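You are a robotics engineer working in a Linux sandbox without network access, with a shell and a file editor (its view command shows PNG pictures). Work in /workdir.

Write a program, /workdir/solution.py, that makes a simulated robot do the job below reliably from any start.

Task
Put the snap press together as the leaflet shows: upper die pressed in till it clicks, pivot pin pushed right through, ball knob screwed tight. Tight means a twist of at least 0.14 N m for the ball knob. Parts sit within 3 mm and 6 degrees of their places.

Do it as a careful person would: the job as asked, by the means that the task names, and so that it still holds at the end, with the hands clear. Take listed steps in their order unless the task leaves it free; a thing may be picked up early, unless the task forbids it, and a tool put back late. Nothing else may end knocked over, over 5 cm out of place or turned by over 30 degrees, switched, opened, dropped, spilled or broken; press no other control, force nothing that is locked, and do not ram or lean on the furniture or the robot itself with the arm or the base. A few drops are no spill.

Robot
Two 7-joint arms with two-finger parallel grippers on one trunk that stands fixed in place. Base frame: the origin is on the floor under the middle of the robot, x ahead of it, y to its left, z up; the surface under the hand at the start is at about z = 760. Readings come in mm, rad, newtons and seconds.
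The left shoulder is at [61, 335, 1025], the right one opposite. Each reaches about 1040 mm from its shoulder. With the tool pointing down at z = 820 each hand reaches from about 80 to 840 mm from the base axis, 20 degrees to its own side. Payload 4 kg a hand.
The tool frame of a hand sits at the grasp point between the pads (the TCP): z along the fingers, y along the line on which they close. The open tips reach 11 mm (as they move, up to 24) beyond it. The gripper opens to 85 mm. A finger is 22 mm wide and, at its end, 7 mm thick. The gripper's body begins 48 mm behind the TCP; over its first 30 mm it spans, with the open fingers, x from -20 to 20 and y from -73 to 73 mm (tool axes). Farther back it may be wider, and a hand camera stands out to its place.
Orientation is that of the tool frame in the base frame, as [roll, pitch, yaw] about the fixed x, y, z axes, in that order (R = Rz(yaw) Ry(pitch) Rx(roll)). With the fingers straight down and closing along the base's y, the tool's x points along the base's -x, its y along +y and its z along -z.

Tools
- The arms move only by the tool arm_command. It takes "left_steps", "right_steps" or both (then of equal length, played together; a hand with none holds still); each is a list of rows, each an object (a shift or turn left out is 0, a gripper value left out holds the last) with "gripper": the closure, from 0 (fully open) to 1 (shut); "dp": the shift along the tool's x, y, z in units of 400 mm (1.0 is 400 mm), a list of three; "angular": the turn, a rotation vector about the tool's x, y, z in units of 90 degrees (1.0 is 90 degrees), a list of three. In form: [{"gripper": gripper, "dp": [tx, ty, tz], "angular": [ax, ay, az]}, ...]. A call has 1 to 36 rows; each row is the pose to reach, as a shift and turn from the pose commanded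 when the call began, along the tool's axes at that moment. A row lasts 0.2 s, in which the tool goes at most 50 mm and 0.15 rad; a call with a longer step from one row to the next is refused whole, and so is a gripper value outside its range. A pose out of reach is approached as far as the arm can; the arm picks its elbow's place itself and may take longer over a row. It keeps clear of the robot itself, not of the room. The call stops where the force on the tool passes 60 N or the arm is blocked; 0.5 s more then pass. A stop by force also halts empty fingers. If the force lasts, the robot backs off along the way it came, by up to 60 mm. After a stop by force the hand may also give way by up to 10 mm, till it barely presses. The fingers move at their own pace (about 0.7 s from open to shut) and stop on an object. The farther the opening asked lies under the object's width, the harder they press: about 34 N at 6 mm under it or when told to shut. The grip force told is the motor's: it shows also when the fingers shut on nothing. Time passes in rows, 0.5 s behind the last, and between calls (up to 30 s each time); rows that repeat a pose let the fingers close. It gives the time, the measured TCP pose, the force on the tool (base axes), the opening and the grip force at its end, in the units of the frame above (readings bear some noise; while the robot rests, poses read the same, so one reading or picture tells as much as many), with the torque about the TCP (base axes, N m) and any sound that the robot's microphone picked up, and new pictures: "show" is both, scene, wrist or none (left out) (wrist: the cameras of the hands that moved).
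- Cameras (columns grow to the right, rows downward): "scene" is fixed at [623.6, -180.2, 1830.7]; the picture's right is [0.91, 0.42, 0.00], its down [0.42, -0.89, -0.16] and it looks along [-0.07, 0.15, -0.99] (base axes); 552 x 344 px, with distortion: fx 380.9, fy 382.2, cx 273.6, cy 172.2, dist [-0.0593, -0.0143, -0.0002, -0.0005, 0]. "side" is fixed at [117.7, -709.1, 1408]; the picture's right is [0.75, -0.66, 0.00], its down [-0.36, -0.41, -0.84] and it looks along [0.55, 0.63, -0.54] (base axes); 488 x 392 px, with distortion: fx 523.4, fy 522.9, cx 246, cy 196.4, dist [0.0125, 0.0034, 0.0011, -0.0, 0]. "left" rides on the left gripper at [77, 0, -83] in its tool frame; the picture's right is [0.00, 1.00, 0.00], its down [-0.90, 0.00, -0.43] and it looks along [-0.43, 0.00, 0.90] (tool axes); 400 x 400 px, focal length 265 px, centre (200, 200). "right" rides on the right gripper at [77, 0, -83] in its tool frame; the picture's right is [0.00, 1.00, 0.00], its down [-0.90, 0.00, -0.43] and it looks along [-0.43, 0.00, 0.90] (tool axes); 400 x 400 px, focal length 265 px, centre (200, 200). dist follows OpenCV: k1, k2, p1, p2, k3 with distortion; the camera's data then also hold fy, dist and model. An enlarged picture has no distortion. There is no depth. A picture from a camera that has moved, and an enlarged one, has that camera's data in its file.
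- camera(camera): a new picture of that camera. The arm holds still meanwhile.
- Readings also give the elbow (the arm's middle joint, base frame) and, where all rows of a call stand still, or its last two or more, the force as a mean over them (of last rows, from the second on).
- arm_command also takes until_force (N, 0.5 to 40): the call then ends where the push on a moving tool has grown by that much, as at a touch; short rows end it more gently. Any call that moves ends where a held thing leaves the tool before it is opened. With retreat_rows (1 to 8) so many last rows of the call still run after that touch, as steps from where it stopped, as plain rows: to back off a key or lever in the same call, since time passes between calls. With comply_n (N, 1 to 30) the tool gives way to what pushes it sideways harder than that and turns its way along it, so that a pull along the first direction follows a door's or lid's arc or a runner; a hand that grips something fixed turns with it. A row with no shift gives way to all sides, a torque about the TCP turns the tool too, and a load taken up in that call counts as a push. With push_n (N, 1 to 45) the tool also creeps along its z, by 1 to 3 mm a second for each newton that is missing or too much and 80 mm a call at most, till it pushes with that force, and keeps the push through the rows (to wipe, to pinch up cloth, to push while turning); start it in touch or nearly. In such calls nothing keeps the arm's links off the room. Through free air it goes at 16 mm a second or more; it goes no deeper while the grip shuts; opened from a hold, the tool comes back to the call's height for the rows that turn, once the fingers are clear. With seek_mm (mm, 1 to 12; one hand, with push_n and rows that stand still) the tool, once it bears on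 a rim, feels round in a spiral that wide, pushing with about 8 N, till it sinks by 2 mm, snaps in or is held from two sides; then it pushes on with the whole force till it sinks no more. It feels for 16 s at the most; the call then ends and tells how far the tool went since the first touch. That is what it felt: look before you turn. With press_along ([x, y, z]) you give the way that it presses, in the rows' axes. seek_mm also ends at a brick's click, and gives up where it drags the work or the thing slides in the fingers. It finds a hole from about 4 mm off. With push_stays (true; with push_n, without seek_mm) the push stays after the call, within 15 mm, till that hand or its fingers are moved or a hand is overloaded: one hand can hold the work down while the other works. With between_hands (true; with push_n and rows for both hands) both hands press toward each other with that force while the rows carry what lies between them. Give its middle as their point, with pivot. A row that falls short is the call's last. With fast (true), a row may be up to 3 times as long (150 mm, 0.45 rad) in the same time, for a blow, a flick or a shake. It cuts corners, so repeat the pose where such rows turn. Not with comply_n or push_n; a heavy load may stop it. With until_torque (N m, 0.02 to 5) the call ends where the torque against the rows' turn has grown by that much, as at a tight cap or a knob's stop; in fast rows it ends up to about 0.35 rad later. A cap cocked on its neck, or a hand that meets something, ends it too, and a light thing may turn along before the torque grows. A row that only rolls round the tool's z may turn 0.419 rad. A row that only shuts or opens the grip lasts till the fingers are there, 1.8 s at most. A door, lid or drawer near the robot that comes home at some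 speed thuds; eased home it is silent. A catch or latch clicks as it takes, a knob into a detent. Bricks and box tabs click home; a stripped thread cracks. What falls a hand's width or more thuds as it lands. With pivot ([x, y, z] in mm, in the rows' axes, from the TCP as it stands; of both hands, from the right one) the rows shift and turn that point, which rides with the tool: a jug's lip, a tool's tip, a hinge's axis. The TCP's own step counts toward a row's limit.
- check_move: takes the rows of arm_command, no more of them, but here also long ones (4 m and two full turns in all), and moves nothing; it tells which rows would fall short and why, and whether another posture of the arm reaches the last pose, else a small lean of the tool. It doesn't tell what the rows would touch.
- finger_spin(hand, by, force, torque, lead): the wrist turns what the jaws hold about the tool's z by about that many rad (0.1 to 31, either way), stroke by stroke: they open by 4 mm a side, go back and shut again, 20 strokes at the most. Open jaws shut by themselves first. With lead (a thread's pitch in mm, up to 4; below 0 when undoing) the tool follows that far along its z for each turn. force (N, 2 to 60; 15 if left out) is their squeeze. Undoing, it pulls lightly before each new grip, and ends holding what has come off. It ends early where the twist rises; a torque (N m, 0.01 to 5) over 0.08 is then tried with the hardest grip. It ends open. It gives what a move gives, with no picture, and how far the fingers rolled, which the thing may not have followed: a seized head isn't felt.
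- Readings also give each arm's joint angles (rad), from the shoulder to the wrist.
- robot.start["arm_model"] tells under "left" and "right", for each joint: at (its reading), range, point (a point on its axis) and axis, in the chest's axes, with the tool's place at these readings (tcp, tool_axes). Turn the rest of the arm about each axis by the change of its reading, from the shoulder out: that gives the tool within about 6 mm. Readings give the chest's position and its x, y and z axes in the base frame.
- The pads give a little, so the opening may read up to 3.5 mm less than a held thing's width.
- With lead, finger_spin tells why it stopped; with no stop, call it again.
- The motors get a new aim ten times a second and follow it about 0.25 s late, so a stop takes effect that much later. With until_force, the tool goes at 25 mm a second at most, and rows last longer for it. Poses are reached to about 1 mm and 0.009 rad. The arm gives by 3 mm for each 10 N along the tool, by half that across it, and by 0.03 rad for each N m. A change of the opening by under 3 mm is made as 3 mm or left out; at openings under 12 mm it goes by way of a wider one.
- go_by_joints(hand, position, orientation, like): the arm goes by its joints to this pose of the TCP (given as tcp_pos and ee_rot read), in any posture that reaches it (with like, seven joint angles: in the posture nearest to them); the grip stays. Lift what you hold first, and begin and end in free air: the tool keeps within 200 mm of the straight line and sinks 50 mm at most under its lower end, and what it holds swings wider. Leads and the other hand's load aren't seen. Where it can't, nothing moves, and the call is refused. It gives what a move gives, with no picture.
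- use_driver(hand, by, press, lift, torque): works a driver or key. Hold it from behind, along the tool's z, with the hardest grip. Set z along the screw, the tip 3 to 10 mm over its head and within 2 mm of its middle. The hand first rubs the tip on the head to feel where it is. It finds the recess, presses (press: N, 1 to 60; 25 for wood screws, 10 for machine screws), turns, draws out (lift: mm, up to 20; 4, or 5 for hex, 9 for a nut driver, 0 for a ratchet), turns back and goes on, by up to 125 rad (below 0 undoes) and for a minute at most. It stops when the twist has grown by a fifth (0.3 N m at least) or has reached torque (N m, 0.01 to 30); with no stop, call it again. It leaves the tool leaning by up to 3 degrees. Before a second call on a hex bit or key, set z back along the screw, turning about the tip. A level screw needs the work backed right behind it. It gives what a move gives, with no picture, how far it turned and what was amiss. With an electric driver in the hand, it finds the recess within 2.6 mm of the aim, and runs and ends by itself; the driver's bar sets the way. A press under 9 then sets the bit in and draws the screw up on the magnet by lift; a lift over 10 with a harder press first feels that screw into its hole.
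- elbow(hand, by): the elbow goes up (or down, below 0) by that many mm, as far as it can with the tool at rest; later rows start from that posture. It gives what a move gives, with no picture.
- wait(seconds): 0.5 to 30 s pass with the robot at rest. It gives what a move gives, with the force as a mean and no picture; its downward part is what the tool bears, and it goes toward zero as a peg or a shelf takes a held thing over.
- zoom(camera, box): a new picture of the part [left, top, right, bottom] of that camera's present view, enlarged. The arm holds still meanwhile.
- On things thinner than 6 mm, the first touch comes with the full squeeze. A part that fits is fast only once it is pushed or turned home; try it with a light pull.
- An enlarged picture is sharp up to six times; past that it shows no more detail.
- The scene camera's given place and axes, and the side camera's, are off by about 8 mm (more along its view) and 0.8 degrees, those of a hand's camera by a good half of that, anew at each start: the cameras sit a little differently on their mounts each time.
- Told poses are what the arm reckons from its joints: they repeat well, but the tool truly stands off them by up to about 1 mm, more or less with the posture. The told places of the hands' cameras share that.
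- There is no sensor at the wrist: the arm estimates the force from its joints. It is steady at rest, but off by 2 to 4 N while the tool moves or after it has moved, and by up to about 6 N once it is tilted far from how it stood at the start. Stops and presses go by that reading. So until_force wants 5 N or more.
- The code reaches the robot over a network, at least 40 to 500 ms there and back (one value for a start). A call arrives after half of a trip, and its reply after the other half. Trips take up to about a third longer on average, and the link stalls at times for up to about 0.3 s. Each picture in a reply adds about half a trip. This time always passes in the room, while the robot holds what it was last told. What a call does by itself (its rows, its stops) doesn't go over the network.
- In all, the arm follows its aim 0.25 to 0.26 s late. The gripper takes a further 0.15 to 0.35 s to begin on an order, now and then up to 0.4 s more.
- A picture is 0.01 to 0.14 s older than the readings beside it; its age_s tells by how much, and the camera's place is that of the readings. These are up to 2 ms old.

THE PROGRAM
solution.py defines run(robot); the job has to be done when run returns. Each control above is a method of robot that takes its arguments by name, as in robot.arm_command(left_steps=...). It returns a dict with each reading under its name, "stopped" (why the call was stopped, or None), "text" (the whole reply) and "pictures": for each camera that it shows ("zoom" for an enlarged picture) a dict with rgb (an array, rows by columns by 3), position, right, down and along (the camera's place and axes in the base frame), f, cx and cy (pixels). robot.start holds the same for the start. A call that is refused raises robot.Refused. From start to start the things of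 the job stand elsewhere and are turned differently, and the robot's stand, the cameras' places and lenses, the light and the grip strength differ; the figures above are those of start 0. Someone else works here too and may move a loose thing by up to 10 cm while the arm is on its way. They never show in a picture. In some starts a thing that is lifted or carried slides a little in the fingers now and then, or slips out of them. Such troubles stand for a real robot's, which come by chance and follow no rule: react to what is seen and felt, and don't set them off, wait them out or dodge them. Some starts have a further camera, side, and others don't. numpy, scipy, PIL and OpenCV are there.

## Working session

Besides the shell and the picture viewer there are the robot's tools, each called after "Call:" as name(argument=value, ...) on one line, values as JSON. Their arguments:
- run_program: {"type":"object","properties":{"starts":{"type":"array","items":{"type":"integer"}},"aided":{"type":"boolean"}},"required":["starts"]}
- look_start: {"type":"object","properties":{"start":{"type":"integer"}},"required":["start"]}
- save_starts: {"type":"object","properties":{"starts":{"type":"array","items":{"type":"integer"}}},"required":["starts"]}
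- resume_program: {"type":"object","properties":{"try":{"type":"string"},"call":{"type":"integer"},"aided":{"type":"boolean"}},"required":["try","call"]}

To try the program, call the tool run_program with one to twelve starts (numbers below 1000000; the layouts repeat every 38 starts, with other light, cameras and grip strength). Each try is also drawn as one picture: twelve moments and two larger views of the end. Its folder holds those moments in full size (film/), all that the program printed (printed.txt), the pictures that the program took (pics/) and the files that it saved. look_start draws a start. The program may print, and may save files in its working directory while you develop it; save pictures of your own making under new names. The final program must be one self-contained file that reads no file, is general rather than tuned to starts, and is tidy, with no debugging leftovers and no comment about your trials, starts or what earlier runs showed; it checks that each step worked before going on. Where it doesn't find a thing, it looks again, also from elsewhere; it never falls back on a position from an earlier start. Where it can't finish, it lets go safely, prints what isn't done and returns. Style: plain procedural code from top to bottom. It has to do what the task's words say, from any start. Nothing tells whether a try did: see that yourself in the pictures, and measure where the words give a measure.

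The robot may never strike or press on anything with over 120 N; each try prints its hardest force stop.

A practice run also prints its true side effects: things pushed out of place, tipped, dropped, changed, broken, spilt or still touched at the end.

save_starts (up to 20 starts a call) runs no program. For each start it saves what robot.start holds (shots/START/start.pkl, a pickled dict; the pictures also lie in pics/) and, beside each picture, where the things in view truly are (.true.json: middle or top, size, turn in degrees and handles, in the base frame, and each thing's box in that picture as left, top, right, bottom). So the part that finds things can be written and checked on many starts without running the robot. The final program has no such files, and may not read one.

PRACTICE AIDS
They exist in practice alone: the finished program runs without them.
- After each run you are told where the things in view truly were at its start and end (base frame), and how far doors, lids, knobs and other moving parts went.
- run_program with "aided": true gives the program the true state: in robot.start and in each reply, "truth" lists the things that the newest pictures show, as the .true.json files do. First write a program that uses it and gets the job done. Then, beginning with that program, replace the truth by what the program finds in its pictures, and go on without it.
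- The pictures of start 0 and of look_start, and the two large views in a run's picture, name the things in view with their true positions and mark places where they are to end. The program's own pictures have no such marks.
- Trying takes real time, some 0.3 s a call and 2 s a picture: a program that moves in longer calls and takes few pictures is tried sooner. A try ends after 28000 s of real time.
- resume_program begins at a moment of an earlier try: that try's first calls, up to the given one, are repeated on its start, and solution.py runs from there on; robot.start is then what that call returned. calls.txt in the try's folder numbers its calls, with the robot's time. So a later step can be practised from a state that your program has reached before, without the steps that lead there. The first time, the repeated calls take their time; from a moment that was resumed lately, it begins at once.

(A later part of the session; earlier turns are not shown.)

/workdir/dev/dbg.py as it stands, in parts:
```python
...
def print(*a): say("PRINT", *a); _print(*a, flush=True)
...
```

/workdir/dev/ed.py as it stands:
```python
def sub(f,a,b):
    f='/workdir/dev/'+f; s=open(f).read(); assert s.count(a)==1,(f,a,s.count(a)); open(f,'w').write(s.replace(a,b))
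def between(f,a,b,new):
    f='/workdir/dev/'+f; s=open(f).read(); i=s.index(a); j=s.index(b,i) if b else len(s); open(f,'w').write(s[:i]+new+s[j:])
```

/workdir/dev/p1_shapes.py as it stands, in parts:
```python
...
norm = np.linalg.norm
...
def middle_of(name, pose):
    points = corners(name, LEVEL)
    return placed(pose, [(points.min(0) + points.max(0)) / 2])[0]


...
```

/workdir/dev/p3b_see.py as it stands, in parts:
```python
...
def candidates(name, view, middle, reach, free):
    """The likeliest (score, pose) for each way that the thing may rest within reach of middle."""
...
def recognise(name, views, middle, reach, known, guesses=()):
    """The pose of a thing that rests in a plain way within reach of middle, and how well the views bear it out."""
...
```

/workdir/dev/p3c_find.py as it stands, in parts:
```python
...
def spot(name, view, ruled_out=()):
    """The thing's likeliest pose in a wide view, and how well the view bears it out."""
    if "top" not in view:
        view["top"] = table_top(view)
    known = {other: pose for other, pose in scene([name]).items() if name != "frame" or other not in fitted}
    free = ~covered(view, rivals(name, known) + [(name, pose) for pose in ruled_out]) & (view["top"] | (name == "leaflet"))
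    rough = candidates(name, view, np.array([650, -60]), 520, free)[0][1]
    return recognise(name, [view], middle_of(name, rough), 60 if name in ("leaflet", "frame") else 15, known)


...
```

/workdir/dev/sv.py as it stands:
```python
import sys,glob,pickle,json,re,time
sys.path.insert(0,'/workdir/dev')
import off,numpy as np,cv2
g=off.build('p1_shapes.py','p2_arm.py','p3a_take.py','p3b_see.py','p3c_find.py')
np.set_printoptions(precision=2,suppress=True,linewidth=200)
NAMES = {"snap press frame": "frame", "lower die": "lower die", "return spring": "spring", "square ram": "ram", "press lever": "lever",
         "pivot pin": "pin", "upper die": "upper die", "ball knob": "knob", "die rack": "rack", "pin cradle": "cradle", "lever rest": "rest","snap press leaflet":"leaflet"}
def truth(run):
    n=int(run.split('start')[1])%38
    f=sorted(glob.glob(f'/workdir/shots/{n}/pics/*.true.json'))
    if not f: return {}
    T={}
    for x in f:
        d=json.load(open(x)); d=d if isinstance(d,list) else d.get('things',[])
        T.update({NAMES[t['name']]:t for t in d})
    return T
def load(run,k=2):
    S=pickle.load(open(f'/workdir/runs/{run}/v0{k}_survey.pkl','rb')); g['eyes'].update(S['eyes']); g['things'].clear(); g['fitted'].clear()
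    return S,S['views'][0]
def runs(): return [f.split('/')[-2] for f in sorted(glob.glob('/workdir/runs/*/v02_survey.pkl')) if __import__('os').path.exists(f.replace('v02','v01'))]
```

View /tmp/a.png

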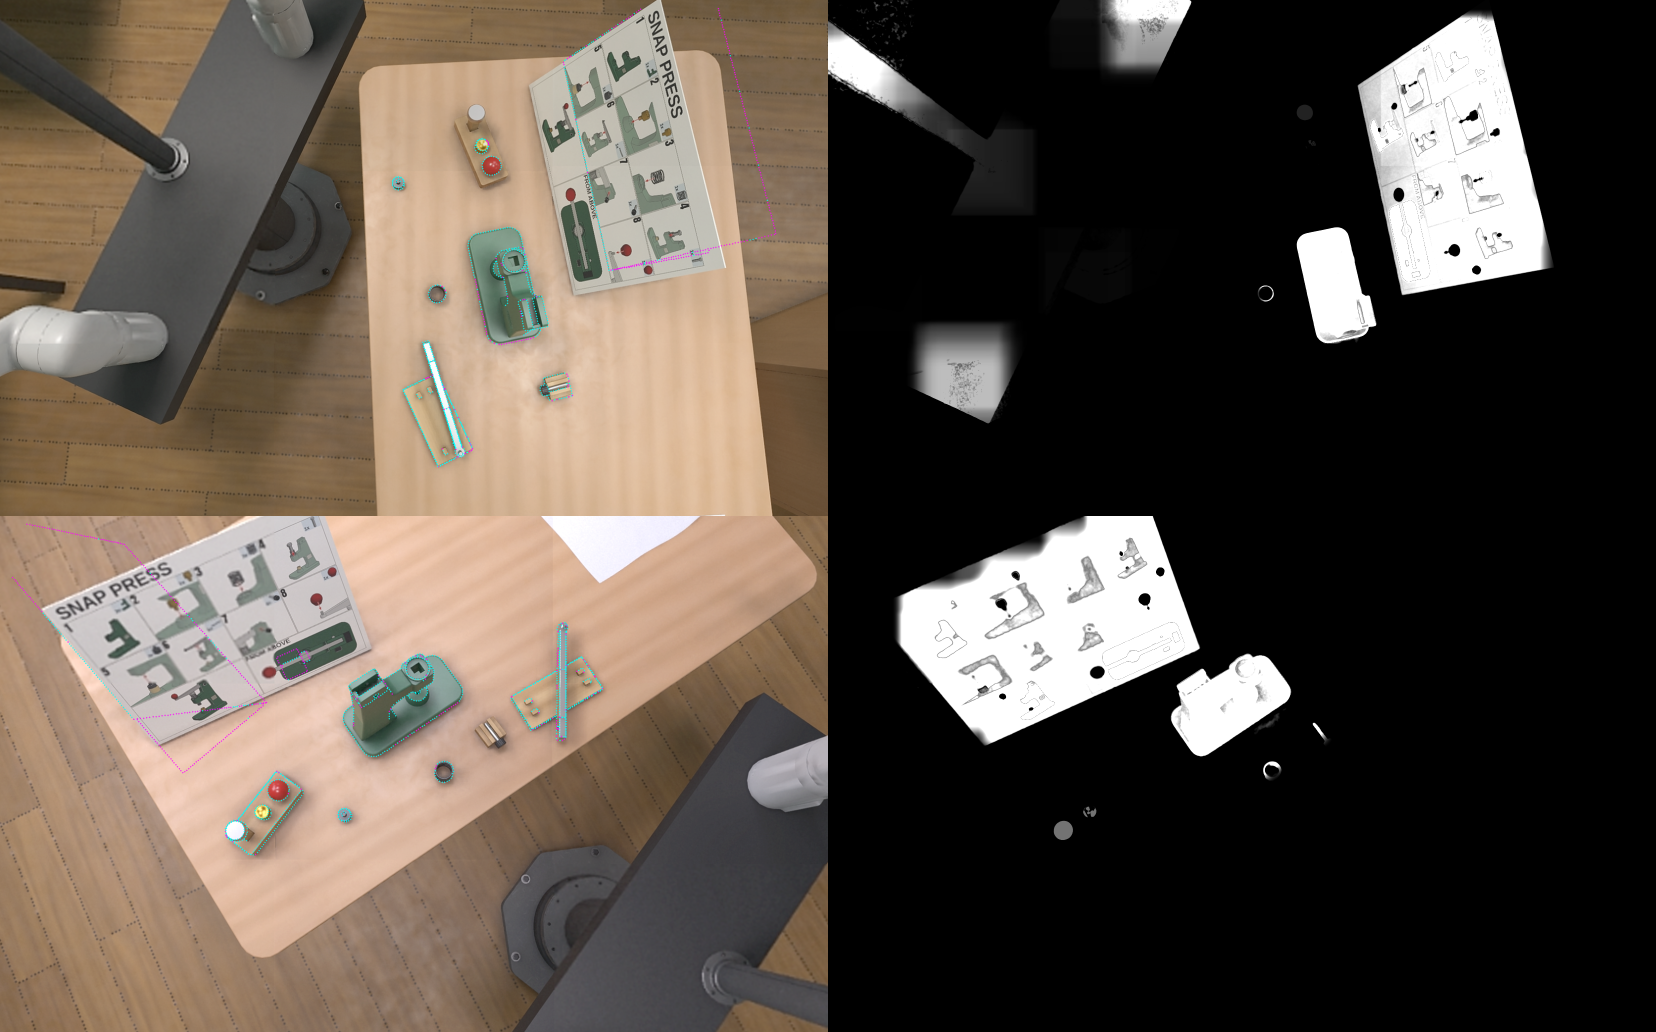

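```bash
cd /workdir/dev; cat > /tmp/t1.py <<'E'
import sys; sys.path.insert(0,'/workdir/dev')
from sv import *
for run in runs()[int(sys.argv[1])::2]:
    S,v=load(run); g['things']['frame']=S['things']['frame']; t=time.time()
    free=~g['covered'](v,g['rivals']('leaflet',g['things'])); m=np.array([650,-60]); out=[]
    for reach in (520,200):
        c=g['candidates']('leaflet',v,m,reach,free); m=g['middle_of']('leaflet',c[0][1]); out.append('%.2f %s %d'%(c[0][0],m[:2].round(),g['heading'](c[0][1])))
    P,s=g['recognise']('leaflet',[v],m,40,g['things']); O=S['things'].get('leaflet')
    print(run,' | '.join(out),'->',None if P is None else '%s %d sup %.2f'%(P[:2,3].round(),g['heading'](P),s),' old',None if O is None else '%s %d %.2f'%(O[:2,3].round(),g['heading'](O),g['support']('leaflet',S['things'],v)[0]),'%.0fs'%(time.time()-t),flush=True)
E
export OMP_NUM_THREADS=1; python3 /tmp/t1.py 0 > /tmp/o0 & python3 /tmp/t1.py 1 > /tmp/o1; wait; sort /tmp/o0 /tmp/o1 | cut -c5-
```

```text
start38 0.59 [912. -54.] -108 | 0.74 [900. -47.] -108 -> [909. -53.] -108 sup 0.66  old [909. -52.] -108 0.41 2s
start38 0.59 [912. -47.] -108 | 0.74 [900. -60.] -108 -> [908. -52.] -108 sup 0.67  old [908. -52.] -108 0.66 2s
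start39 0.50 [733. 439.] -66 | 0.64 [752. 382.] -66 -> [754. 391.] -63 sup 0.91  old [757. 391.] -64 0.75 2s
start40 0.48 [919. 190.] 66 | 0.59 [893. 138.] -102 -> [915. 153.] -107 sup 0.94  old [917. 153.] -108 0.91 2s
start41 0.54 [1085.  145.] -12 | 0.77 [932.  42.] -114 -> [955.  50.] -107 sup 0.95  old [954.  50.] -107 0.53 2s
start42 0.54 [964.  10.] -108 | 0.69 [957.  -2.] -114 -> [965.  -3.] -111 sup 0.98  old [964.  -3.] -111 0.82 2s
start43 0.57 [925.  74.] -108 | 0.65 [893.  49.] -102 -> [916.  55.] -108 sup 0.95  old [913.  48.] -108 0.69 2s
start44 0.54 [848. -15.] -108 | 0.80 [848. -15.] -108 -> [849. -15.] -106 sup 0.98  old [849. -14.] -106 0.99 2s
start45 0.57 [964.  -9.] -108 | 0.88 [900.   4.] -108 -> [911.   0.] -108 sup 0.96  old [911.   0.] -108 0.82 2s
start47 0.49 [1066.  215.] -5 | 0.72 [932.  87.] -108 -> [961.  99.] -108 sup 0.98  old [961.  99.] -108 0.78 2s
start48 0.53 [976. 126.] -108 | 0.82 [887.  94.] -108 -> [906.  97.] -108 sup 0.73  old [910. 108.] -108 0.68 2s
start49 0.61 [861.  10.] -108 | 0.54 [842.   4.] -114 -> [858.   2.] -107 sup 0.97  old [858.   2.] -107 0.97 2s
start50 0.51 [804. 439.] -59 | 0.73 [746. 305.] -59 -> [753. 330.] -64 sup 0.96  old [736. 367.] -64 0.40 2s
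start51 0.53 [951.  74.] -102 | 0.69 [964.  49.] -108 -> [958.  53.] -107 sup 0.94  old [960.  51.] -107 0.73 2s
start52 0.57 [842.  -2.] -102 | 0.80 [836.  -9.] -102 -> [835.  -6.] -103 sup 0.46  old [835.  -6.] -103 0.48 2s
start53 0.49 [759. 350.] 126 | 0.82 [733. 286.] -54 -> [737. 296.] -55 sup 0.89  old [737. 295.] -55 0.78 1s
start54 0.47 [951. 100.] -108 | 0.69 [951.  68.] -120 -> [960.  72.] -116 sup 0.88  old [959.  72.] -116 0.84 2s
start55 0.58 [957.   4.] -108 | 0.63 [957.  -2.] -108 -> [958.   3.] -107 sup 0.87  old [962.   1.] -107 0.95 2s
start56 0.57 [900.  -2.] -108 | 0.87 [861.  -2.] -108 -> [865.  -2.] -108 sup 0.88  old [865.  -2.] -108 0.72 2s
start57 0.50 [874.  10.] -108 | 0.65 [868. -22.] -108 -> [876.  -1.] -107 sup 0.86  old [876.  -3.] -107 0.77 2s
start76 0.60 [912. -47.] -108 | 0.72 [906. -47.] -108 -> [906. -48.] -107 sup 0.98  old [906. -48.] -107 0.98 2s
start79 0.53 [957.  62.] -108 | 0.72 [957.  49.] -108 -> [954.  53.] -107 sup 0.89  old [955.  53.] -107 0.90 2s
start117 0.61 [964.  68.] -108 | 0.62 [951.  49.] -108 -> [954.  50.] -107 sup 0.98  old [953.  50.] -107 0.67 2s
start77 0.43 [784. 452.] 114 | 0.81 [746. 394.] -66 -> [749. 396.] -63 sup 0.98  old [749. 395.] -63 0.98 1s
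start78 0.56 [925. 183.] -108 | 0.65 [906. 138.] -108 -> [918. 144.] -108 sup 0.93  old [918. 144.] -108 0.88 2s
start80 0.50 [1034.  -15.] -114 | 0.86 [957.   4.] -114 -> [964.  -2.] -111 sup 0.97  old [965.  -2.] -111 0.73 1s
start81 0.51 [983.  62.] -108 | 0.82 [893.  49.] -108 -> [911.  49.] -107 sup 0.99  old [916.  73.] -108 0.62 2s
start82 0.50 [906. -15.] -108 | 0.79 [829. -15.] -108 -> [847. -14.] -106 sup 0.94  old [847. -14.] -106 0.89 1s
start84 0.54 [900. 119.] -108 | 0.84 [893. 113.] -108 -> [892. 115.] -106 sup 0.62  old [892. 115.] -106 0.59 1s
start87 0.54 [861. -15.] -108 | 0.88 [861.  -9.] -108 -> [861.  -9.] -109 sup 0.79  old [861.  -9.] -109 0.79 2s
start93 0.52 [1040.  -15.] -108 | 0.83 [957.  -9.] -108 -> [961.  -7.] -108 sup 0.93  old [965.  -9.] -108 0.65 2s
start94 0.51 [868.  10.] -108 | 0.74 [855.  -2.] -108 -> [861.  -0.] -108 sup 0.89  old [860.  -1.] -108 0.84 2s
start115 0.51 [733. 426.] 114 | 0.52 [740. 388.] 114 -> [752. 393.] -63 sup 0.97  old [752. 393.] -63 0.89 2s
start83 0.52 [919.  17.] -108 | 0.83 [906.  -2.] -108 -> [910.  -1.] -107 sup 0.99  old [910.  -1.] -108 0.91 2s
start85 0.56 [1015.   94.] -108 | 0.87 [944. 100.] -108 -> [965.  98.] -107 sup 0.96  old [964.  98.] -107 0.75 1s
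start86 0.47 [912.  94.] 72 | 0.79 [906. 100.] -108 -> [914.  98.] -108 sup 0.74  old [907.  97.] -107 0.75 2s
start88 0.47 [759. 324.] 114 | 0.74 [746. 337.] -66 -> [753. 340.] -64 sup 0.91  old [754. 341.] -64 0.91 2s
start89 0.55 [951.  62.] -102 | 0.79 [964.  55.] -108 -> [955.  55.] -106 sup 0.87  old [957.  55.] -107 0.87 1s
start90 0.51 [906.  17.] -102 | 0.81 [842.  -2.] -102 -> [848.   3.] -104 sup 0.87  old [848.   3.] -104 0.83 1s
start91 0.56 [778. 394.] -54 | 0.80 [727. 286.] -59 -> [743. 306.] -55 sup 0.68  old None 1s
start92 0.46 [1092.  177.] -5 | 0.70 [938.  55.] -120 -> [952.  64.] -116 sup 0.96  old None 1s
start95 0.52 [868.  10.] -108 | 0.84 [855.  -2.] -108 -> [859.   1.] -108 sup 0.99  old [858.   1.] -108 0.98 1s
```

```bash
cd /workdir/dev; mkdir -p old44; cp p*.py old44/; python3 - <<'E'
import sys; sys.path.insert(0,'.')
from ed import *
sub('p3c_find.py','''    rough = candidates(name, view, np.array([650, -60]), 520, free)[0][1]
    return recognise(name, [view], middle_of(name, rough), 60 if name in ("leaflet", "frame") else 15, known)
''','''    middle, tall = np.array([650, -60]), name in ("leaflet", "frame")
    for reach in (520, 200)[:1 + tall]:
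        middle = middle_of(name, candidates(name, view, middle, reach, free)[0][1])
    return recognise(name, [view], middle, 40 if tall else 15, known)
''')
E
cat > /tmp/t2.py <<'E'
import sys; sys.path.insert(0,'/workdir/dev')
from sv import *
spot=g['spot']; res={}
def sp(name,view,*a):
    r=spot(name,view,*a); res[name]=r; return r
g['spot']=sp
for run in runs()[int(sys.argv[1])::2]:
    S,v=load(run); g['things']['frame']=S['things']['frame']; t=time.time(); T=truth(run); res.clear()
    g['survey_all'](v,['leaflet']); out=[]
    for name in list(g['LOOKS'])[2:]:
        P,s=res.get(name,(None,0)); tt=T.get(name)
        d=np.linalg.norm(g['middle_of'](name,P)-tt['centre']) if P is not None and tt else -1
        out.append('%s %.2f%s'%(name[:3],s,' D%.0f'%d if d>12 else ''))
    print(run[4:],' '.join(out),'rack %.2f'%g['support']('rack',g['things'],v)[0] if 'rack' in g['things'] else 'NORACK','%.0fs'%(time.time()-t),flush=True)
E
export OMP_NUM_THREADS=1; timeout 560 python3 /tmp/t2.py 0 > /tmp/o0 & timeout 560 python3 /tmp/t2.py 1 > /tmp/o1; wait; sort /tmp/o0 /tmp/o1
```

```text
start115 kno 0.96 low 0.97 lev 0.95 ram 0.93 spr 0.91 pin 0.84 upp 0.97 res 0.95 rack 0.92 21s
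start117 kno 0.88 low 0.97 lev 0.95 ram 0.82 spr 0.82 pin 0.80 upp 0.94 res 0.90 rack 0.90 22s
start38 kno 0.74 low 0.90 D13 lev 0.95 ram 0.76 spr 0.64 pin 0.79 upp 0.97 res 0.80 rack 0.77 21s
start38 kno 0.79 low 0.90 D14 lev 0.95 ram 0.76 spr 0.59 pin 0.78 upp 0.97 res 0.79 rack 0.75 20s
start39 kno 0.96 low 0.97 lev 0.98 ram 0.85 spr 0.92 pin 0.79 upp 0.97 res 0.91 rack 0.83 21s
start40 kno 0.96 low 0.94 lev 0.95 ram 0.86 spr 0.73 pin 0.70 upp 0.94 res 0.93 rack 0.88 20s
start41 kno 0.96 low 0.97 lev 0.93 ram 0.82 spr 0.85 pin 0.80 upp 0.94 res 0.86 rack 0.93 20s
start42 kno 0.96 low 0.97 lev 0.82 ram 0.91 spr 0.72 pin 0.79 upp 0.88 res 0.88 rack 0.95 20s
start43 kno 0.96 low 0.97 lev 0.68 ram 0.80 spr 0.87 pin 0.86 upp 0.97 res 0.89 rack 0.74 21s
start44 kno 0.92 low 0.94 D12 lev 0.96 ram 0.70 spr 0.83 pin 0.86 upp 0.83 res 0.88 rack 0.80 21s
start45 kno 0.96 low 0.94 lev 0.95 ram 0.82 spr 0.87 pin 0.84 upp 0.97 res 0.80 rack 0.90 20s
start47 kno 0.96 low 0.97 lev 0.98 ram 0.90 spr 0.78 pin 0.90 upp 0.97 res 0.85 rack 0.93 20s
start48 kno 0.89 low 0.97 lev 0.92 ram 0.86 spr 0.96 pin 0.80 upp 0.97 res 0.82 rack 0.80 21s
start49 kno 0.96 low 0.97 lev 0.93 ram 0.85 spr 0.74 pin 0.84 upp 0.97 res 0.88 rack 0.88 22s
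start50 kno 0.91 low 0.97 lev 0.93 ram 0.75 spr 0.80 pin 0.79 upp 0.88 res 0.81 rack 0.52 21s
start51 kno 0.92 low 0.97 lev 0.82 ram 0.86 spr 0.80 pin 0.90 upp 0.97 res 0.92 rack 0.96 21s
start52 kno 0.81 low 0.94 lev 0.78 ram 0.68 spr 0.68 pin 0.67 D12 upp 0.83 res 0.60 rack 0.34 22s
start53 kno 0.96 low 0.91 lev 0.85 ram 0.82 spr 0.87 pin 0.88 upp 0.88 res 0.84 rack 0.92 21s
start54 kno 0.96 low 0.94 D13 lev 0.92 ram 0.80 spr 0.92 pin 0.87 upp 0.97 res 0.90 rack 0.91 21s
start55 kno 0.88 low 0.94 lev 0.81 ram 0.78 spr 0.64 pin 0.84 upp 0.97 res 0.79 rack 0.88 21s
start56 kno 0.83 low 0.94 lev 0.78 ram 0.80 spr 0.65 pin 0.45 D359 upp 0.97 res 0.74 rack 0.45 22s
start57 kno 0.96 low 0.90 D13 lev 0.82 D17 ram 0.92 spr 0.91 pin 0.85 D15 upp 0.97 res 0.79 D15 rack 0.80 23s
start76 kno 0.92 low 0.88 lev 0.98 ram 0.75 spr 0.68 pin 0.86 upp 0.97 res 0.86 rack 0.81 21s
start77 kno 0.96 low 0.97 lev 0.98 ram 0.86 spr 0.80 pin 0.85 upp 0.94 res 0.94 rack 0.99 21s
start78 kno 0.73 low 0.97 lev 0.81 ram 0.77 spr 0.64 pin 0.79 upp 0.97 res 0.75 rack 0.62 21s
start79 kno 0.91 low 0.82 lev 0.95 ram 0.72 spr 0.91 pin 0.85 D12 upp 0.78 res 0.64 rack 0.79 22s
start80 kno 0.91 low 0.97 lev 0.60 ram 0.79 spr 0.70 pin 0.72 upp 0.94 res 0.71 rack 0.93 20s
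start81 kno 0.86 low 0.97 lev 0.93 ram 0.90 spr 0.95 pin 0.83 upp 0.97 res 0.92 rack 0.95 21s
start82 kno 0.81 low 0.94 lev 0.96 ram 0.85 spr 0.75 pin 0.77 upp 0.97 res 0.75 rack 0.77 21s
start83 kno 0.92 low 0.97 lev 0.98 ram 0.92 spr 0.89 pin 0.87 upp 0.95 res 0.94 rack 0.89 19s
start84 kno 0.62 low 0.68 lev 0.92 ram 0.66 spr 0.73 pin 0.78 upp 0.90 res 0.72 rack 0.60 21s
start85 kno 0.83 low 0.84 lev 0.93 ram 0.83 spr 0.57 pin 0.80 upp 0.94 res 0.65 rack 0.47 21s
start86 kno 0.82 low 0.97 lev 0.96 ram 0.89 spr 0.92 pin 0.84 upp 0.97 res 0.90 rack 0.96 20s
start87 kno 0.87 low 0.78 lev 0.97 ram 0.81 spr 0.83 pin 0.86 upp 0.97 res 0.87 rack 0.89 20s
start88 kno 0.96 low 0.97 lev 0.94 ram 0.77 spr 0.88 pin 0.76 upp 0.97 res 0.92 rack 0.70 20s
start89 kno 0.81 low 0.89 lev 0.89 ram 0.64 spr 0.81 pin 0.88 D13 upp 0.86 res 0.82 rack 0.39 19s
start90 kno 0.92 low 0.94 lev 0.81 ram 0.79 spr 0.92 pin 0.90 upp 0.97 res 0.83 rack 0.94 21s
start91 kno 0.96 low 0.82 lev 0.97 ram 0.74 spr 0.82 pin 0.84 upp 0.97 res 0.87 rack 0.96 20s
start92 kno 0.92 low 0.97 lev 0.88 ram 0.90 spr 0.84 pin 0.87 upp 0.97 res 0.88 rack 0.95 20s
start93 kno 0.92 low 0.91 lev 0.95 ram 0.79 spr 0.84 pin 0.83 upp 0.97 res 0.78 rack 0.85 19s
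start94 kno 0.87 low 0.97 lev 0.59 D21 ram 0.88 spr 0.53 pin 0.88 upp 0.90 res 0.78 rack 0.91 20s
start95 kno 0.96 low 0.97 lev 0.95 ram 0.84 spr 0.91 pin 0.85 upp 0.93 res 0.68 rack 0.79 20s
```

```bash
cd /workdir/runs; grep -H "STOPPED go_by" 0[34]*/log.txt | sed -E 's/log.txt:\[([0-9]+) [0-9]+s\] +STOPPED go_by_joints stopped/ \1/' | cut -c1-120; echo; grep -H "STOPPED arm" 039*/log.txt 04*/log.txt | grep -v -E "sank|held thing left|snapped|felt" | sed -E 's/log.txt:\[([0-9]+) [0-9]+s\] +STOPPED arm_command stopped/ \1/' | cut -c1-130
```

```text
034_start50/ 485 (left hand): the held thing left the tool; the commanded pose is now the measured one
034_start50/ 851 (right hand): the held thing left the tool; the commanded pose is now the measured one
034_start52/ 374 (left hand): the held thing left the tool; the commanded pose is now the measured one
034_start57/ 105 (right hand): the held thing left the tool; the commanded pose is now the measured one
034_start57/ 177 (right hand): the held thing left the tool; the commanded pose is now the measured one
039_start117/ 449 (right hand): the held thing left the tool; the commanded pose is now the measured one
039_start117/ 503 (right hand): the held thing left the tool; the commanded pose is now the measured one
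039_start117/ 596 (right hand): the held thing left the tool; the commanded pose is now the measured one
039_start78/ 559 (left hand): the held thing left the tool; the commanded pose is now the measured one
039_start84/ 405 (right hand): the held thing left the tool; the commanded pose is now the measured one
039_start84/ 458 (right hand): the held thing left the tool; the commanded pose is now the measured one
040_start91/ 624 (left hand): the arm was blocked; the commanded pose is now the measured one
040_start91/ 859 (left hand): the force on the tool passed its limit at 62 N (the readings are from after the stop); the
040_start91/ 860 (left hand): the arm was blocked (hand on something outside); the commanded pose is now the measured on
040_start91/ 861 (left hand): the force on the tool passed its limit at 61 N (the readings are from after the stop); the
040_start91/ 862 (left hand): the force on the tool passed its limit at 66 N (the readings are from after the stop); the
040_start95/ 323 (right hand): the held thing left the tool; the commanded pose is now the measured one

039_start93/ 470 in row 8 (left hand): the arm was blocked; the commanded pose is now the measured one
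039_start93/ 474 in row 8 (left hand): the arm was blocked; the commanded pose is now the measured one
039_start93/ 518 in row 8 (left hand): the arm was blocked; the commanded pose is now the measured one
039_start93/ 523 in row 8 (left hand): the arm was blocked; the commanded pose is now the measured one
039_start93/ 564 in row 8 (left hand): the arm was blocked; the commanded pose is now the measured one
039_start93/ 664 in row 8 (left hand): the arm was blocked; the commanded pose is now the measured one
039_start93/ 710 in row 8 (left hand): the arm was blocked; the commanded pose is now the measured one
040_start91/ 86 in row 5 (right hand): the force on the tool passed its limit at 62 N (the readings are from after the stop); the 
042_start85/ 407 in row 2 (left hand): the force on the tool passed its limit at 60 N (the readings are from after the stop); the 
```

```bash
cd /workdir/runs; sed -n '/===== knob/,$p' 040_start92/log.txt | cut -c1-190 | head -70
```

```text
[664 1327s] ===== knob
[669 1334s]  v33_r_knob [732.9 218.5 804.4] z[0. 0. 1.] sup 0.98 truth [732.0, 220.0, 804.0] y-89.0 t0
[669 1334s]  examine knob [731. 221. 804.] True
[669 1336s]  plan left 60 slope 60 cost 0.8 30
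[675 1346s]  last_look left knob [ 0.93  0.9  -0.35]
[683 1353s]  grip left knob 44.4 -> 35.2 [-1.5  1.4 -0.7]
[708 1393s]  v34_m_knob moved [ 0.08  0.37 -0.66] [-0.3 -0.1 -0.5] sup [1.   0.96 0.97] [0.92 0.   0.9 ] frame moved [0.2 0.2] lever d[-0.2  -0.56 -0.1 ] tilt[-0.   0.1] yaw 0.4 [0.97 0.97 0
[730 1423s]  v35_m_knob moved [0.03 0.42 0.33] [0.  0.1 0. ] sup [1.   0.99] [0.94 0.84] frame moved [ 0.  -0.2] lever d[-0.12 -0.07 -0.1 ] tilt[-0.   0.1] yaw 0.4 [0.99 0.84]
[730 1423s]  check knob 7.74 d[-0.07  0.13  7.74] tilt[ 0. -0.] yaw 0.1 truth [625.0, -157.0, 1005.0] y-150.0 t0
[730 1423s] ===== tighten
[740 1436s]  v36_m_pin moved [-0.14 -0.06  0.6 ] [0.  1.1 0. ] sup [1.   0.98] [0.9  0.95] frame moved [ 0.  -0.2] lever d[-0.12 -0.07 -0.1 ] tilt[-0.   0.1] yaw 0.4 [0.96 0.62]
[740 1436s]  check pin 0.69 d[ 0.31 -0.49  0.69] tilt[ 1.4 -0.6] yaw -0.0 truth [684.0, 19.0, 968.0] y73.0 t91
[765 1469s]  last_look left knob [ 0.74 -0.2   0.06]
[779 1487s]  centre_knob left 45 guard 2.6 [-1.2  0.9  4.8]
[783 1506s]  stroke 90/4.5 twist 0.11 heard: snap
[801 1609s]  stroke 90/4.5 twist 0.14 heard: snap
[807 1654s]  stroke 90/4.5 twist 0.16 heard: snap
[817 1732s]  stroke 90/4.5 twist 0.11 heard: snap
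[841 1840s]  stroke 35/4.5 twist 0.28 heard: snap
[843 1848s]  stroke 20/4.5 twist 0.18 heard: snap
[845 1858s]  stroke 35/4.5 twist 0.39 heard: snap
[847 1868s]  stroke 20/4.5 twist 0.17 heard: snap
[851 1885s] PRINT tightening: the fingers lost the knob
[851 1885s] ===== recover
[852 1889s]  ease l went 48.8 short 6.22 F [ 2.62  2.95 -1.5 ]
[873 1919s]  v37_m_knob moved [ 0.35  5.78 -0.48] [-1.7 -0.2 -0. ] sup [0.99 0.99] [0.   0.77] frame moved [ 2.1 -1.3] lever d[-2.39  2.64 -0.21] tilt[-0.1  0.1] yaw -2.4 [0.89 0.6 ]
[873 1919s]  check knob -0.33 d[ 0.46 -3.74 -0.33] tilt[-0.3  1.6] yaw 3.0 truth [590.0, -146.0, 997.0] y-161.0 t0
[873 1919s] ===== tighten
[889 1939s]  v38_m_pin moved [-2.79 -0.34  2.61] [ 1.  -2.3 -0. ] sup [0.91 0.84] [0.94 0.95] frame moved [-2.   0.3] lever d[-2.39  2.64 -0.21] tilt[-0.1  0.1] yaw -2.4 [0.18 0.13]
[889 1939s]  check pin 3.68 d[-0.32 -0.89  3.68] tilt[-0.9 -1.6] yaw -0.1 truth [681.0, 15.0, 968.0] y61.0 t92
[914 1981s]  v39_m_pin moved [-0.81 -0.8   0.17] [ 0.6 -0.8  0. ] sup [0.92 0.98] [0.95 0.92] frame moved [-0.4  0.1] lever d[-2.39  2.64 -0.21] tilt[-0.1  0.1] yaw -2.4 [0.22 0.05]
[914 1981s]  check pin 0.25 d[-0.33 -0.83  0.25] tilt[-0.9 -0.6] yaw -0.0 truth [678.0, 17.0, 968.0] y63.0 t91
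[934 2006s]  last_look left knob [1.19 2.22 0.18]
[949 2026s]  centre_knob left 60 guard 1.1 [-2.7  0.7  3.5]
[951 2033s]  stroke 35/4.5 twist 0.51 heard: snap
[953 2042s]  stroke 20/4.5 twist 0.28 heard: snap
[957 2057s]  stroke 35/4.5 twist 0.11 heard: snap
[958 2064s]  STOPPED arm_command stopped in row 12 (left hand): the held thing left the tool; the commanded pose is now the measured one
[959 2066s] PRINT tightening: the fingers lost the knob
[959 2066s] ===== recover
[988 2101s]  v40_m_knob moved [ 0.52  6.25 -0.59] [-1.5 -0.1  0.1] sup [0.96 1.  ] [0.93 0.91] frame moved [ 0.4 -0.8] lever d[-0.63  0.63 -0.04] tilt[-0.  -0.1] yaw -2.3 [0.48 0.99]
[988 2101s]  check knob -0.72 d[ 0.46 -1.2  -0.72] tilt[-0.5  3.3] yaw 3.1 truth [577.0, -141.0, 997.0] y-164.0 t0
[988 2101s] ===== tighten
[1000 2115s]  v41_m_pin moved [-0.69  0.16  1.67] [ 0.3  0.3 -0. ] sup [0.92 0.91] [0.96 0.95] frame moved [-1.2 -0.3] lever d[-0.63  0.63 -0.04] tilt[-0.  -0.1] yaw -2.3 [0.87 0.91]
[1000 2115s]  check pin 1.24 d[ 0.25 -0.65  1.24] tilt[-0.3 -0.9] yaw -0.0 truth [676.0, 15.0, 968.0] y60.0 t91
[1028 2148s]  v42_m_pin moved [ 0.16 -0.65  0.53] [ 0.4 -0.2 -0. ] sup [0.95 0.97] [0.96 0.89] frame moved [ 0.2 -0.2] lever d[-0.63  0.63 -0.04] tilt[-0.  -0.1] yaw -2.3 [0.9 0.9]
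[1028 2148s]  check pin 0.15 d[ 0.05 -0.7   0.15] tilt[-0.  -0.4] yaw -0.0 truth [675.0, 16.0, 968.0] y60.0 t91
[1036 2158s]  last_look right knob [0.62 0.88 0.25]
[1048 2174s]  centre_knob right 90 guard None [ 0.3  0.1 -2.2]
[1050 2182s]  stroke 35/4.5 twist 0.34 heard: snap
[1052 2188s]  stroke 20/4.5 twist 0.34 heard: snap
[1054 2196s]  stroke 20/4.5 twist 0.27 heard: snap
[1059 2203s]  v43_m_knob moved [ 0.01  0.25 -0.31] [ 0.5 -0.   0.1] sup [1.   0.99] [1.   0.94] frame moved [1.2 0.4] lever d[-1.4   0.64 -0.13] tilt[-0.   0.2] yaw 0.0 [0.93 0.84]
[1059 2203s]  check knob -0.22 d[ 0.11 -0.59 -0.22] tilt[-0.4  2.5] yaw 0.7 truth [582.0, -144.0, 997.0] y-162.0 t0
[1059 2203s] ===== straighten
[1070 2220s]  v44_m_pin moved [-0.71 -0.01  0.15] [0.  1.1 0. ] sup [1.   0.97] [0.94 0.97] frame moved [-1.1 -0.2] lever d[-1.4   0.64 -0.13] tilt[-0.   0.2] yaw 0.0 [0.98 0.98]
[1070 2220s]  check pin 0.31 d[ 0.57 -0.7   0.31] tilt[ 1.1 -0.5] yaw -0.1 truth [676.0, 16.0, 968.0] y62.0 t91
[1074 2225s] PRINT The press is put together.
```

```bash
cd /workdir/runs; sed -n '/===== tighten/,$p' 040_start115/log.txt | cut -c1-170 | head -50; grep -E "^(84[5-9]|85[0-3])" 040_start92/calls.txt | cut -c1-260; ls 040_start92/film
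```

```text
[795 1512s] ===== tighten
[808 1525s]  v34_m_pin moved [ 0.24  0.24 -0.03] [ 0.5  0.2 -0. ] sup [0.96 0.98] [0.92 0.86] frame moved [ 0.3 -0.2] lever d[ 0.18 -0.27  0.07] tilt[0. 0.] yaw 0.4 [0.66
[808 1525s]  check pin 0.56 d[ 0.76 -0.53  0.56] tilt[ 1.3 -0.9] yaw 0.0 truth [613.0, 37.0, 968.0] y-39.0 t91
[817 1537s]  REFUSED go_by_joints it found no way there; nothing moved
[817 1537s]  REFUSED go_by_joints it found no way there; nothing moved
[817 1537s]  REFUSED go_by_joints it found no way there; nothing moved
[817 1537s]  REFUSED go_by_joints it found no way there; nothing moved
[817 1537s]  travel failed right
[817 1537s] PRINT tightening: the right arm found no way
[817 1537s] ===== recover
[841 1566s]  v35_m_knob moved [-0.33  0.5  -0.45] [-0.4 -0.1  0. ] sup [1. 1.] [0.   0.84] frame moved [0.6 0.2] lever d[-0.68 -0.32  0.05] tilt[0.  0.1] yaw -0.0 [0.67 0
[841 1566s]  check knob 7.60 d[ 0.28 -0.86  7.6 ] tilt[-0.3 -0.1] yaw 0.2 truth [474.0, 159.0, 1005.0] y-67.0 t0
[841 1566s] ===== tighten
[851 1575s]  v36_m_pin moved [-0.33 -0.51  0.01] [ 0.  0. -0.] sup [0.96 0.95] [0.94 0.9 ] frame moved [-0.8  0.2] lever d[-0.68 -0.32  0.05] tilt[0.  0.1] yaw -0.0 [0.71
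[851 1575s]  check pin 0.47 d[ 1.26 -0.96  0.47] tilt[ 1.5 -1. ] yaw 0.0 truth [613.0, 37.0, 968.0] y-39.0 t91
[861 1588s]  REFUSED go_by_joints it found no way there; nothing moved
[861 1588s]  REFUSED go_by_joints it found no way there; nothing moved
[861 1588s]  REFUSED go_by_joints it found no way there; nothing moved
[861 1589s]  REFUSED go_by_joints it found no way there; nothing moved
[861 1589s]  travel failed right
[861 1589s] PRINT tightening: the right arm found no way
[861 1589s] ===== recover
[884 1622s]  v37_m_knob moved [ 0.56 -0.18  0.02] [0.1 0.4 0.1] sup [0.99 1.  ] [0.83 0.  ] frame moved [1.1 0.3] lever d[-1.09 -0.56  0.04] tilt[0.  0.1] yaw 0.1 [0.93 0
[884 1622s]  check knob 7.65 d[ 0.18 -0.86  7.65] tilt[ 0.1 -0.3] yaw 0.3 truth [474.0, 159.0, 1005.0] y-67.0 t0
[884 1622s] ===== tighten
[891 1632s]  v38_m_pin moved [-1.13 -0.13  1.08] [-0.5 -0.3 -0. ] sup [1. 1.] [0.83 0.82] frame moved [-0.4 -1.2] lever d[-1.09 -0.56  0.04] tilt[0.  0.1] yaw 0.1 [0.88 0
[891 1632s]  check pin 0.56 d[ 0.44 -1.01  0.56] tilt[ 1.1 -0.4] yaw -0.0 truth [613.0, 37.0, 968.0] y-39.0 t91
[908 1658s]  last_look left knob [1.15 0.39 0.62]
[919 1671s]  centre_knob left 90 guard 1.0 [-1.  -2.7  1.4]
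[979 1950s]  stroke 35/4.5 twist 0.15 heard: snap
[981 1962s]  stroke 35/4.5 twist 0.39 heard: snap
[983 1969s]  stroke 20/4.5 twist 0.42 heard: snap
[985 1975s]  stroke 20/4.5 twist 0.41 heard: snap
[999 1993s]  v39_m_knob moved [-0.06  5.54  0.44] [-1.5 -0.1  0.1] sup [1.   0.98] [0.92 0.  ] frame moved [ 0.3 -1.2] lever d[-0.39  0.65 -0.03] tilt[-0.  -0.2] yaw -2.1
[999 1993s]  check knob 0.48 d[-0.06 -0.44  0.48] tilt[-0.   1.5] yaw 2.4 truth [479.0, 165.0, 997.0] y-69.0 t0
[999 1993s] ===== straighten
[1018 2019s]  last_look left knob [0.27 0.18 0.51]
[1027 2031s]  centre_knob left 90 guard 1.0 [ 0.5 -2.3  0.6]
[1044 2051s]  v40_m_knob moved [-1.34 -0.79  0.08] [ 0.6 -0.3  0. ] sup [1. 1.] [1. 0.] frame moved [0.1 0.4] lever d[-0.22  0.11 -0.03] tilt[-0.  -0.3] yaw 0.3 [0.99 0.9
[1044 2051s]  check knob 0.61 d[-1.22 -0.37  0.61] tilt[-0.2  0.9] yaw 0.1 truth [473.0, 160.0, 997.0] y-67.0 t0
[1052 2061s]  v41_m_pin moved [-1.48  0.13 -0.04] [ 0.7 -0.7  0. ] sup [1.   0.96] [0.91 0.97] frame moved [-0.5  0.4] lever d[-0.22  0.11 -0.03] tilt[-0.  -0.3] yaw 0.3 
[1052 2061s]  check pin 0.82 d[-0.45 -0.95  0.82] tilt[ 0.4 -1.2] yaw -0.0 truth [612.0, 37.0, 968.0] y-40.0 t91
[1060 2069s] PRINT The press is put together.
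845 1756.6 s arm_command
846 1760.9 s arm_command
847 1762.9 s arm_command
848 1766.5 s arm_command
849 1768.9 s arm_command
850 1772.8 s arm_command
851 1774.9 s arm_command
852 1778.1 s arm_command
853 1781.0 s arm_command
00_0s.png
01_68s.png
02_120s.png
03_216s.png
04_338s.png
05_517s.png
06_833s.png
07_1025s.png
08_1246s.png
09_1537s.png
10_1891s.png
11_2218s.png
```

```bash
cd /workdir/runs; for d in 040_*; do echo "== $d"; sed -n '/===== knob/,$p' $d/log.txt | grep -E "check (pin|knob)|centre_knob|PRINT|stroke (35|20)" | sed -E 's/^\[[0-9]+ [0-9]+s\] +//; s/ d\[.*truth/ /; s/ heard.*//; s/stroke ([0-9]+)\/[0-9.]+ twist /\1:/; s/check //; s/centre_knob/CK/; s/\[-?[ 0-9.-]+\]$//; s/\.0,/,/g' | tr '\n' ';' | cut -c1-900; echo; done
```

```text
== 040_start115
knob 8.00  [474, 159, 1005.0] y-67.0 t0;pin 0.56  [613, 37, 968.0] y-39.0 t91;PRINT tightening: the right arm found no way;knob 7.60  [474, 159, 1005.0] y-67.0 t0;pin 0.47  [613, 37, 968.0] y-39.0 t91;PRINT tightening: the right arm found no way;knob 7.65  [474, 159, 1005.0] y-67.0 t0;pin 0.56  [613, 37, 968.0] y-39.0 t91;CK left 90 guard 1.0 ;35:0.15;35:0.39;20:0.42;20:0.41;knob 0.48  [479, 165, 997.0] y-69.0 t0;CK left 90 guard 1.0 ;knob 0.61  [473, 160, 997.0] y-67.0 t0;pin 0.82  [612, 37, 968.0] y-40.0 t91;PRINT The press is put together.;

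== 040_start83
knob 8.24  [529, -10, 1005.0] y-110.0 t0;pin 0.70  [650, -150, 968.0] y-48.0 t91;CK right 75 guard 1.0 ;35:0.38;20:0.31;20:0.35;knob 0.44  [533, -5, 997.0] y-112.0 t0;CK right 75 guard 1.0 ;knob 0.37  [529, -10, 997.0] y-110.0 t0;pin 0.32  [649, -150, 968.0] y-49.0 t91;PRINT The press is put together.;

== 040_start85

== 040_start86
knob 7.52  [668, -155, 1005.0] y-64.0 t0;pin 1.14  [634, 27, 968.0] y-78.0 t91;CK right 75 guard 1.9 ;35:0.30;20:0.15;35:0.34;20:0.28;knob -0.12  [665, -157, 997.0] y-65.0 t0;CK right 75 guard 1.9 ;knob -0.17  [670, -157, 997.0] y-64.0 t0;pin 0.24  [634, 26, 968.0] y-78.0 t91;PRINT The press is put together.;

== 040_start88
knob 7.88  [573, -78, 1005.0] y-73.0 t0;pin 0.33  [713, 43, 968.0] y40.0 t91;CK left 75 guard 0.9 ;35:0.36;20:0.44;20:0.44;knob 0.48  [568, -75, 997.0] y-75.0 t0;CK left 75 guard 0.9 ;knob 0.35  [572, -79, 997.0] y-74.0 t0;pin 0.17  [712, 42, 968.0] y40.0 t91;PRINT The press is put together.;

== 040_start89
knob 7.65  [667, 40, 1005.0] y-73.0 t0;pin 0.48  [675, -145, 968.0] y-87.0 t91;CK left 60 guard 0.9 ;35:0.17;35:0.33;20:0.38;20:0.37;knob 0.08  [664, 39, 997.0] y-72.0 t0;CK left 60 guard 0.9 ;knob 0.35  [669, 39, 997.0] y-71.0 t0;pin 0.13  [675, -145, 968.0] y-87.0 t91;PRINT The press is put together.;

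== 040_start90
knob 7.75  [493, -214, 1005.0] y-153.0 t0;pin 0.74  [608, -69, 968.0] y52.0 t91;CK left 60 guard 1.1 ;35:0.20;35:0.26;20:0.34;20:0.39;knob -0.97  [486, -210, 997.0] y-155.0 t0;CK left 60 guard 1.1 ;knob -1.07  [491, -214, 997.0] y-154.0 t0;pin 0.19  [607, -69, 968.0] y52.0 t91;PRINT The press is put together.;

== 040_start91
knob 7.95  [564, 139, 1005.0] y-22.0 t0;pin 0.20  [676, -8, 968.0] y-52.0 t91;CK left 90 guard 0.8 ;35:0.33;20:0.29;20:0.41;knob 0.24  [568, 144, 997.0] y-24.0 t0;CK left 90 guard 0.8 ;knob 0.34  [565, 141, 997.0] y-22.0 t0;pin 0.07  [676, -8, 968.0] y-52.0 t91;PRINT The press is put together.;

== 040_start92
knob 7.74  [625, -157, 1005.0] y-150.0 t0;pin 0.69  [684, 19, 968.0] y73.0 t91;CK left 45 guard 2.6 ;35:0.28;20:0.18;35:0.39;20:0.17;PRINT tightening: the fingers lost the knob;knob -0.33  [590, -146, 997.0] y-161.0 t0;pin 3.68  [681, 15, 968.0] y61.0 t92;pin 0.25  [678, 17, 968.0] y63.0 t91;CK left 60 guard 1.1 ;35:0.51;20:0.28;35:0.11;PRINT tightening: the fingers lost the knob;knob -0.72  [577, -141, 997.0] y-164.0 t0;pin 1.24  [676, 15, 968.0] y60.0 t91;pin 0.15  [675, 16, 968.0] y60.0 t91;CK right 90 guard None ;35:0.34;20:0.34;20:0.27;knob -0.22  [582, -144, 997.0] y-162.0 t0;pin 0.31  [676, 16, 968.0] y62.0 t91;PRINT The press is put together.;

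== 040_start95
knob 7.99  [450, 103, 1005.0] y-98.0 t0;pin 0.51  [470, -80, 968.0] y-82.0 t91;CK left 90 guard 0.9 ;35:0.14;35:0.34;20:0.32;20:0.42;knob 0.07  [458, 104, 997.0] y-144.0 t0;CK left 90 guard 0.9 ;knob -1.04  [452, 104, 997.0] y-142.0 t0;pin 0.60  [470, -80, 968.0] y-83.0 t91;PRINT The press is put together.;
```

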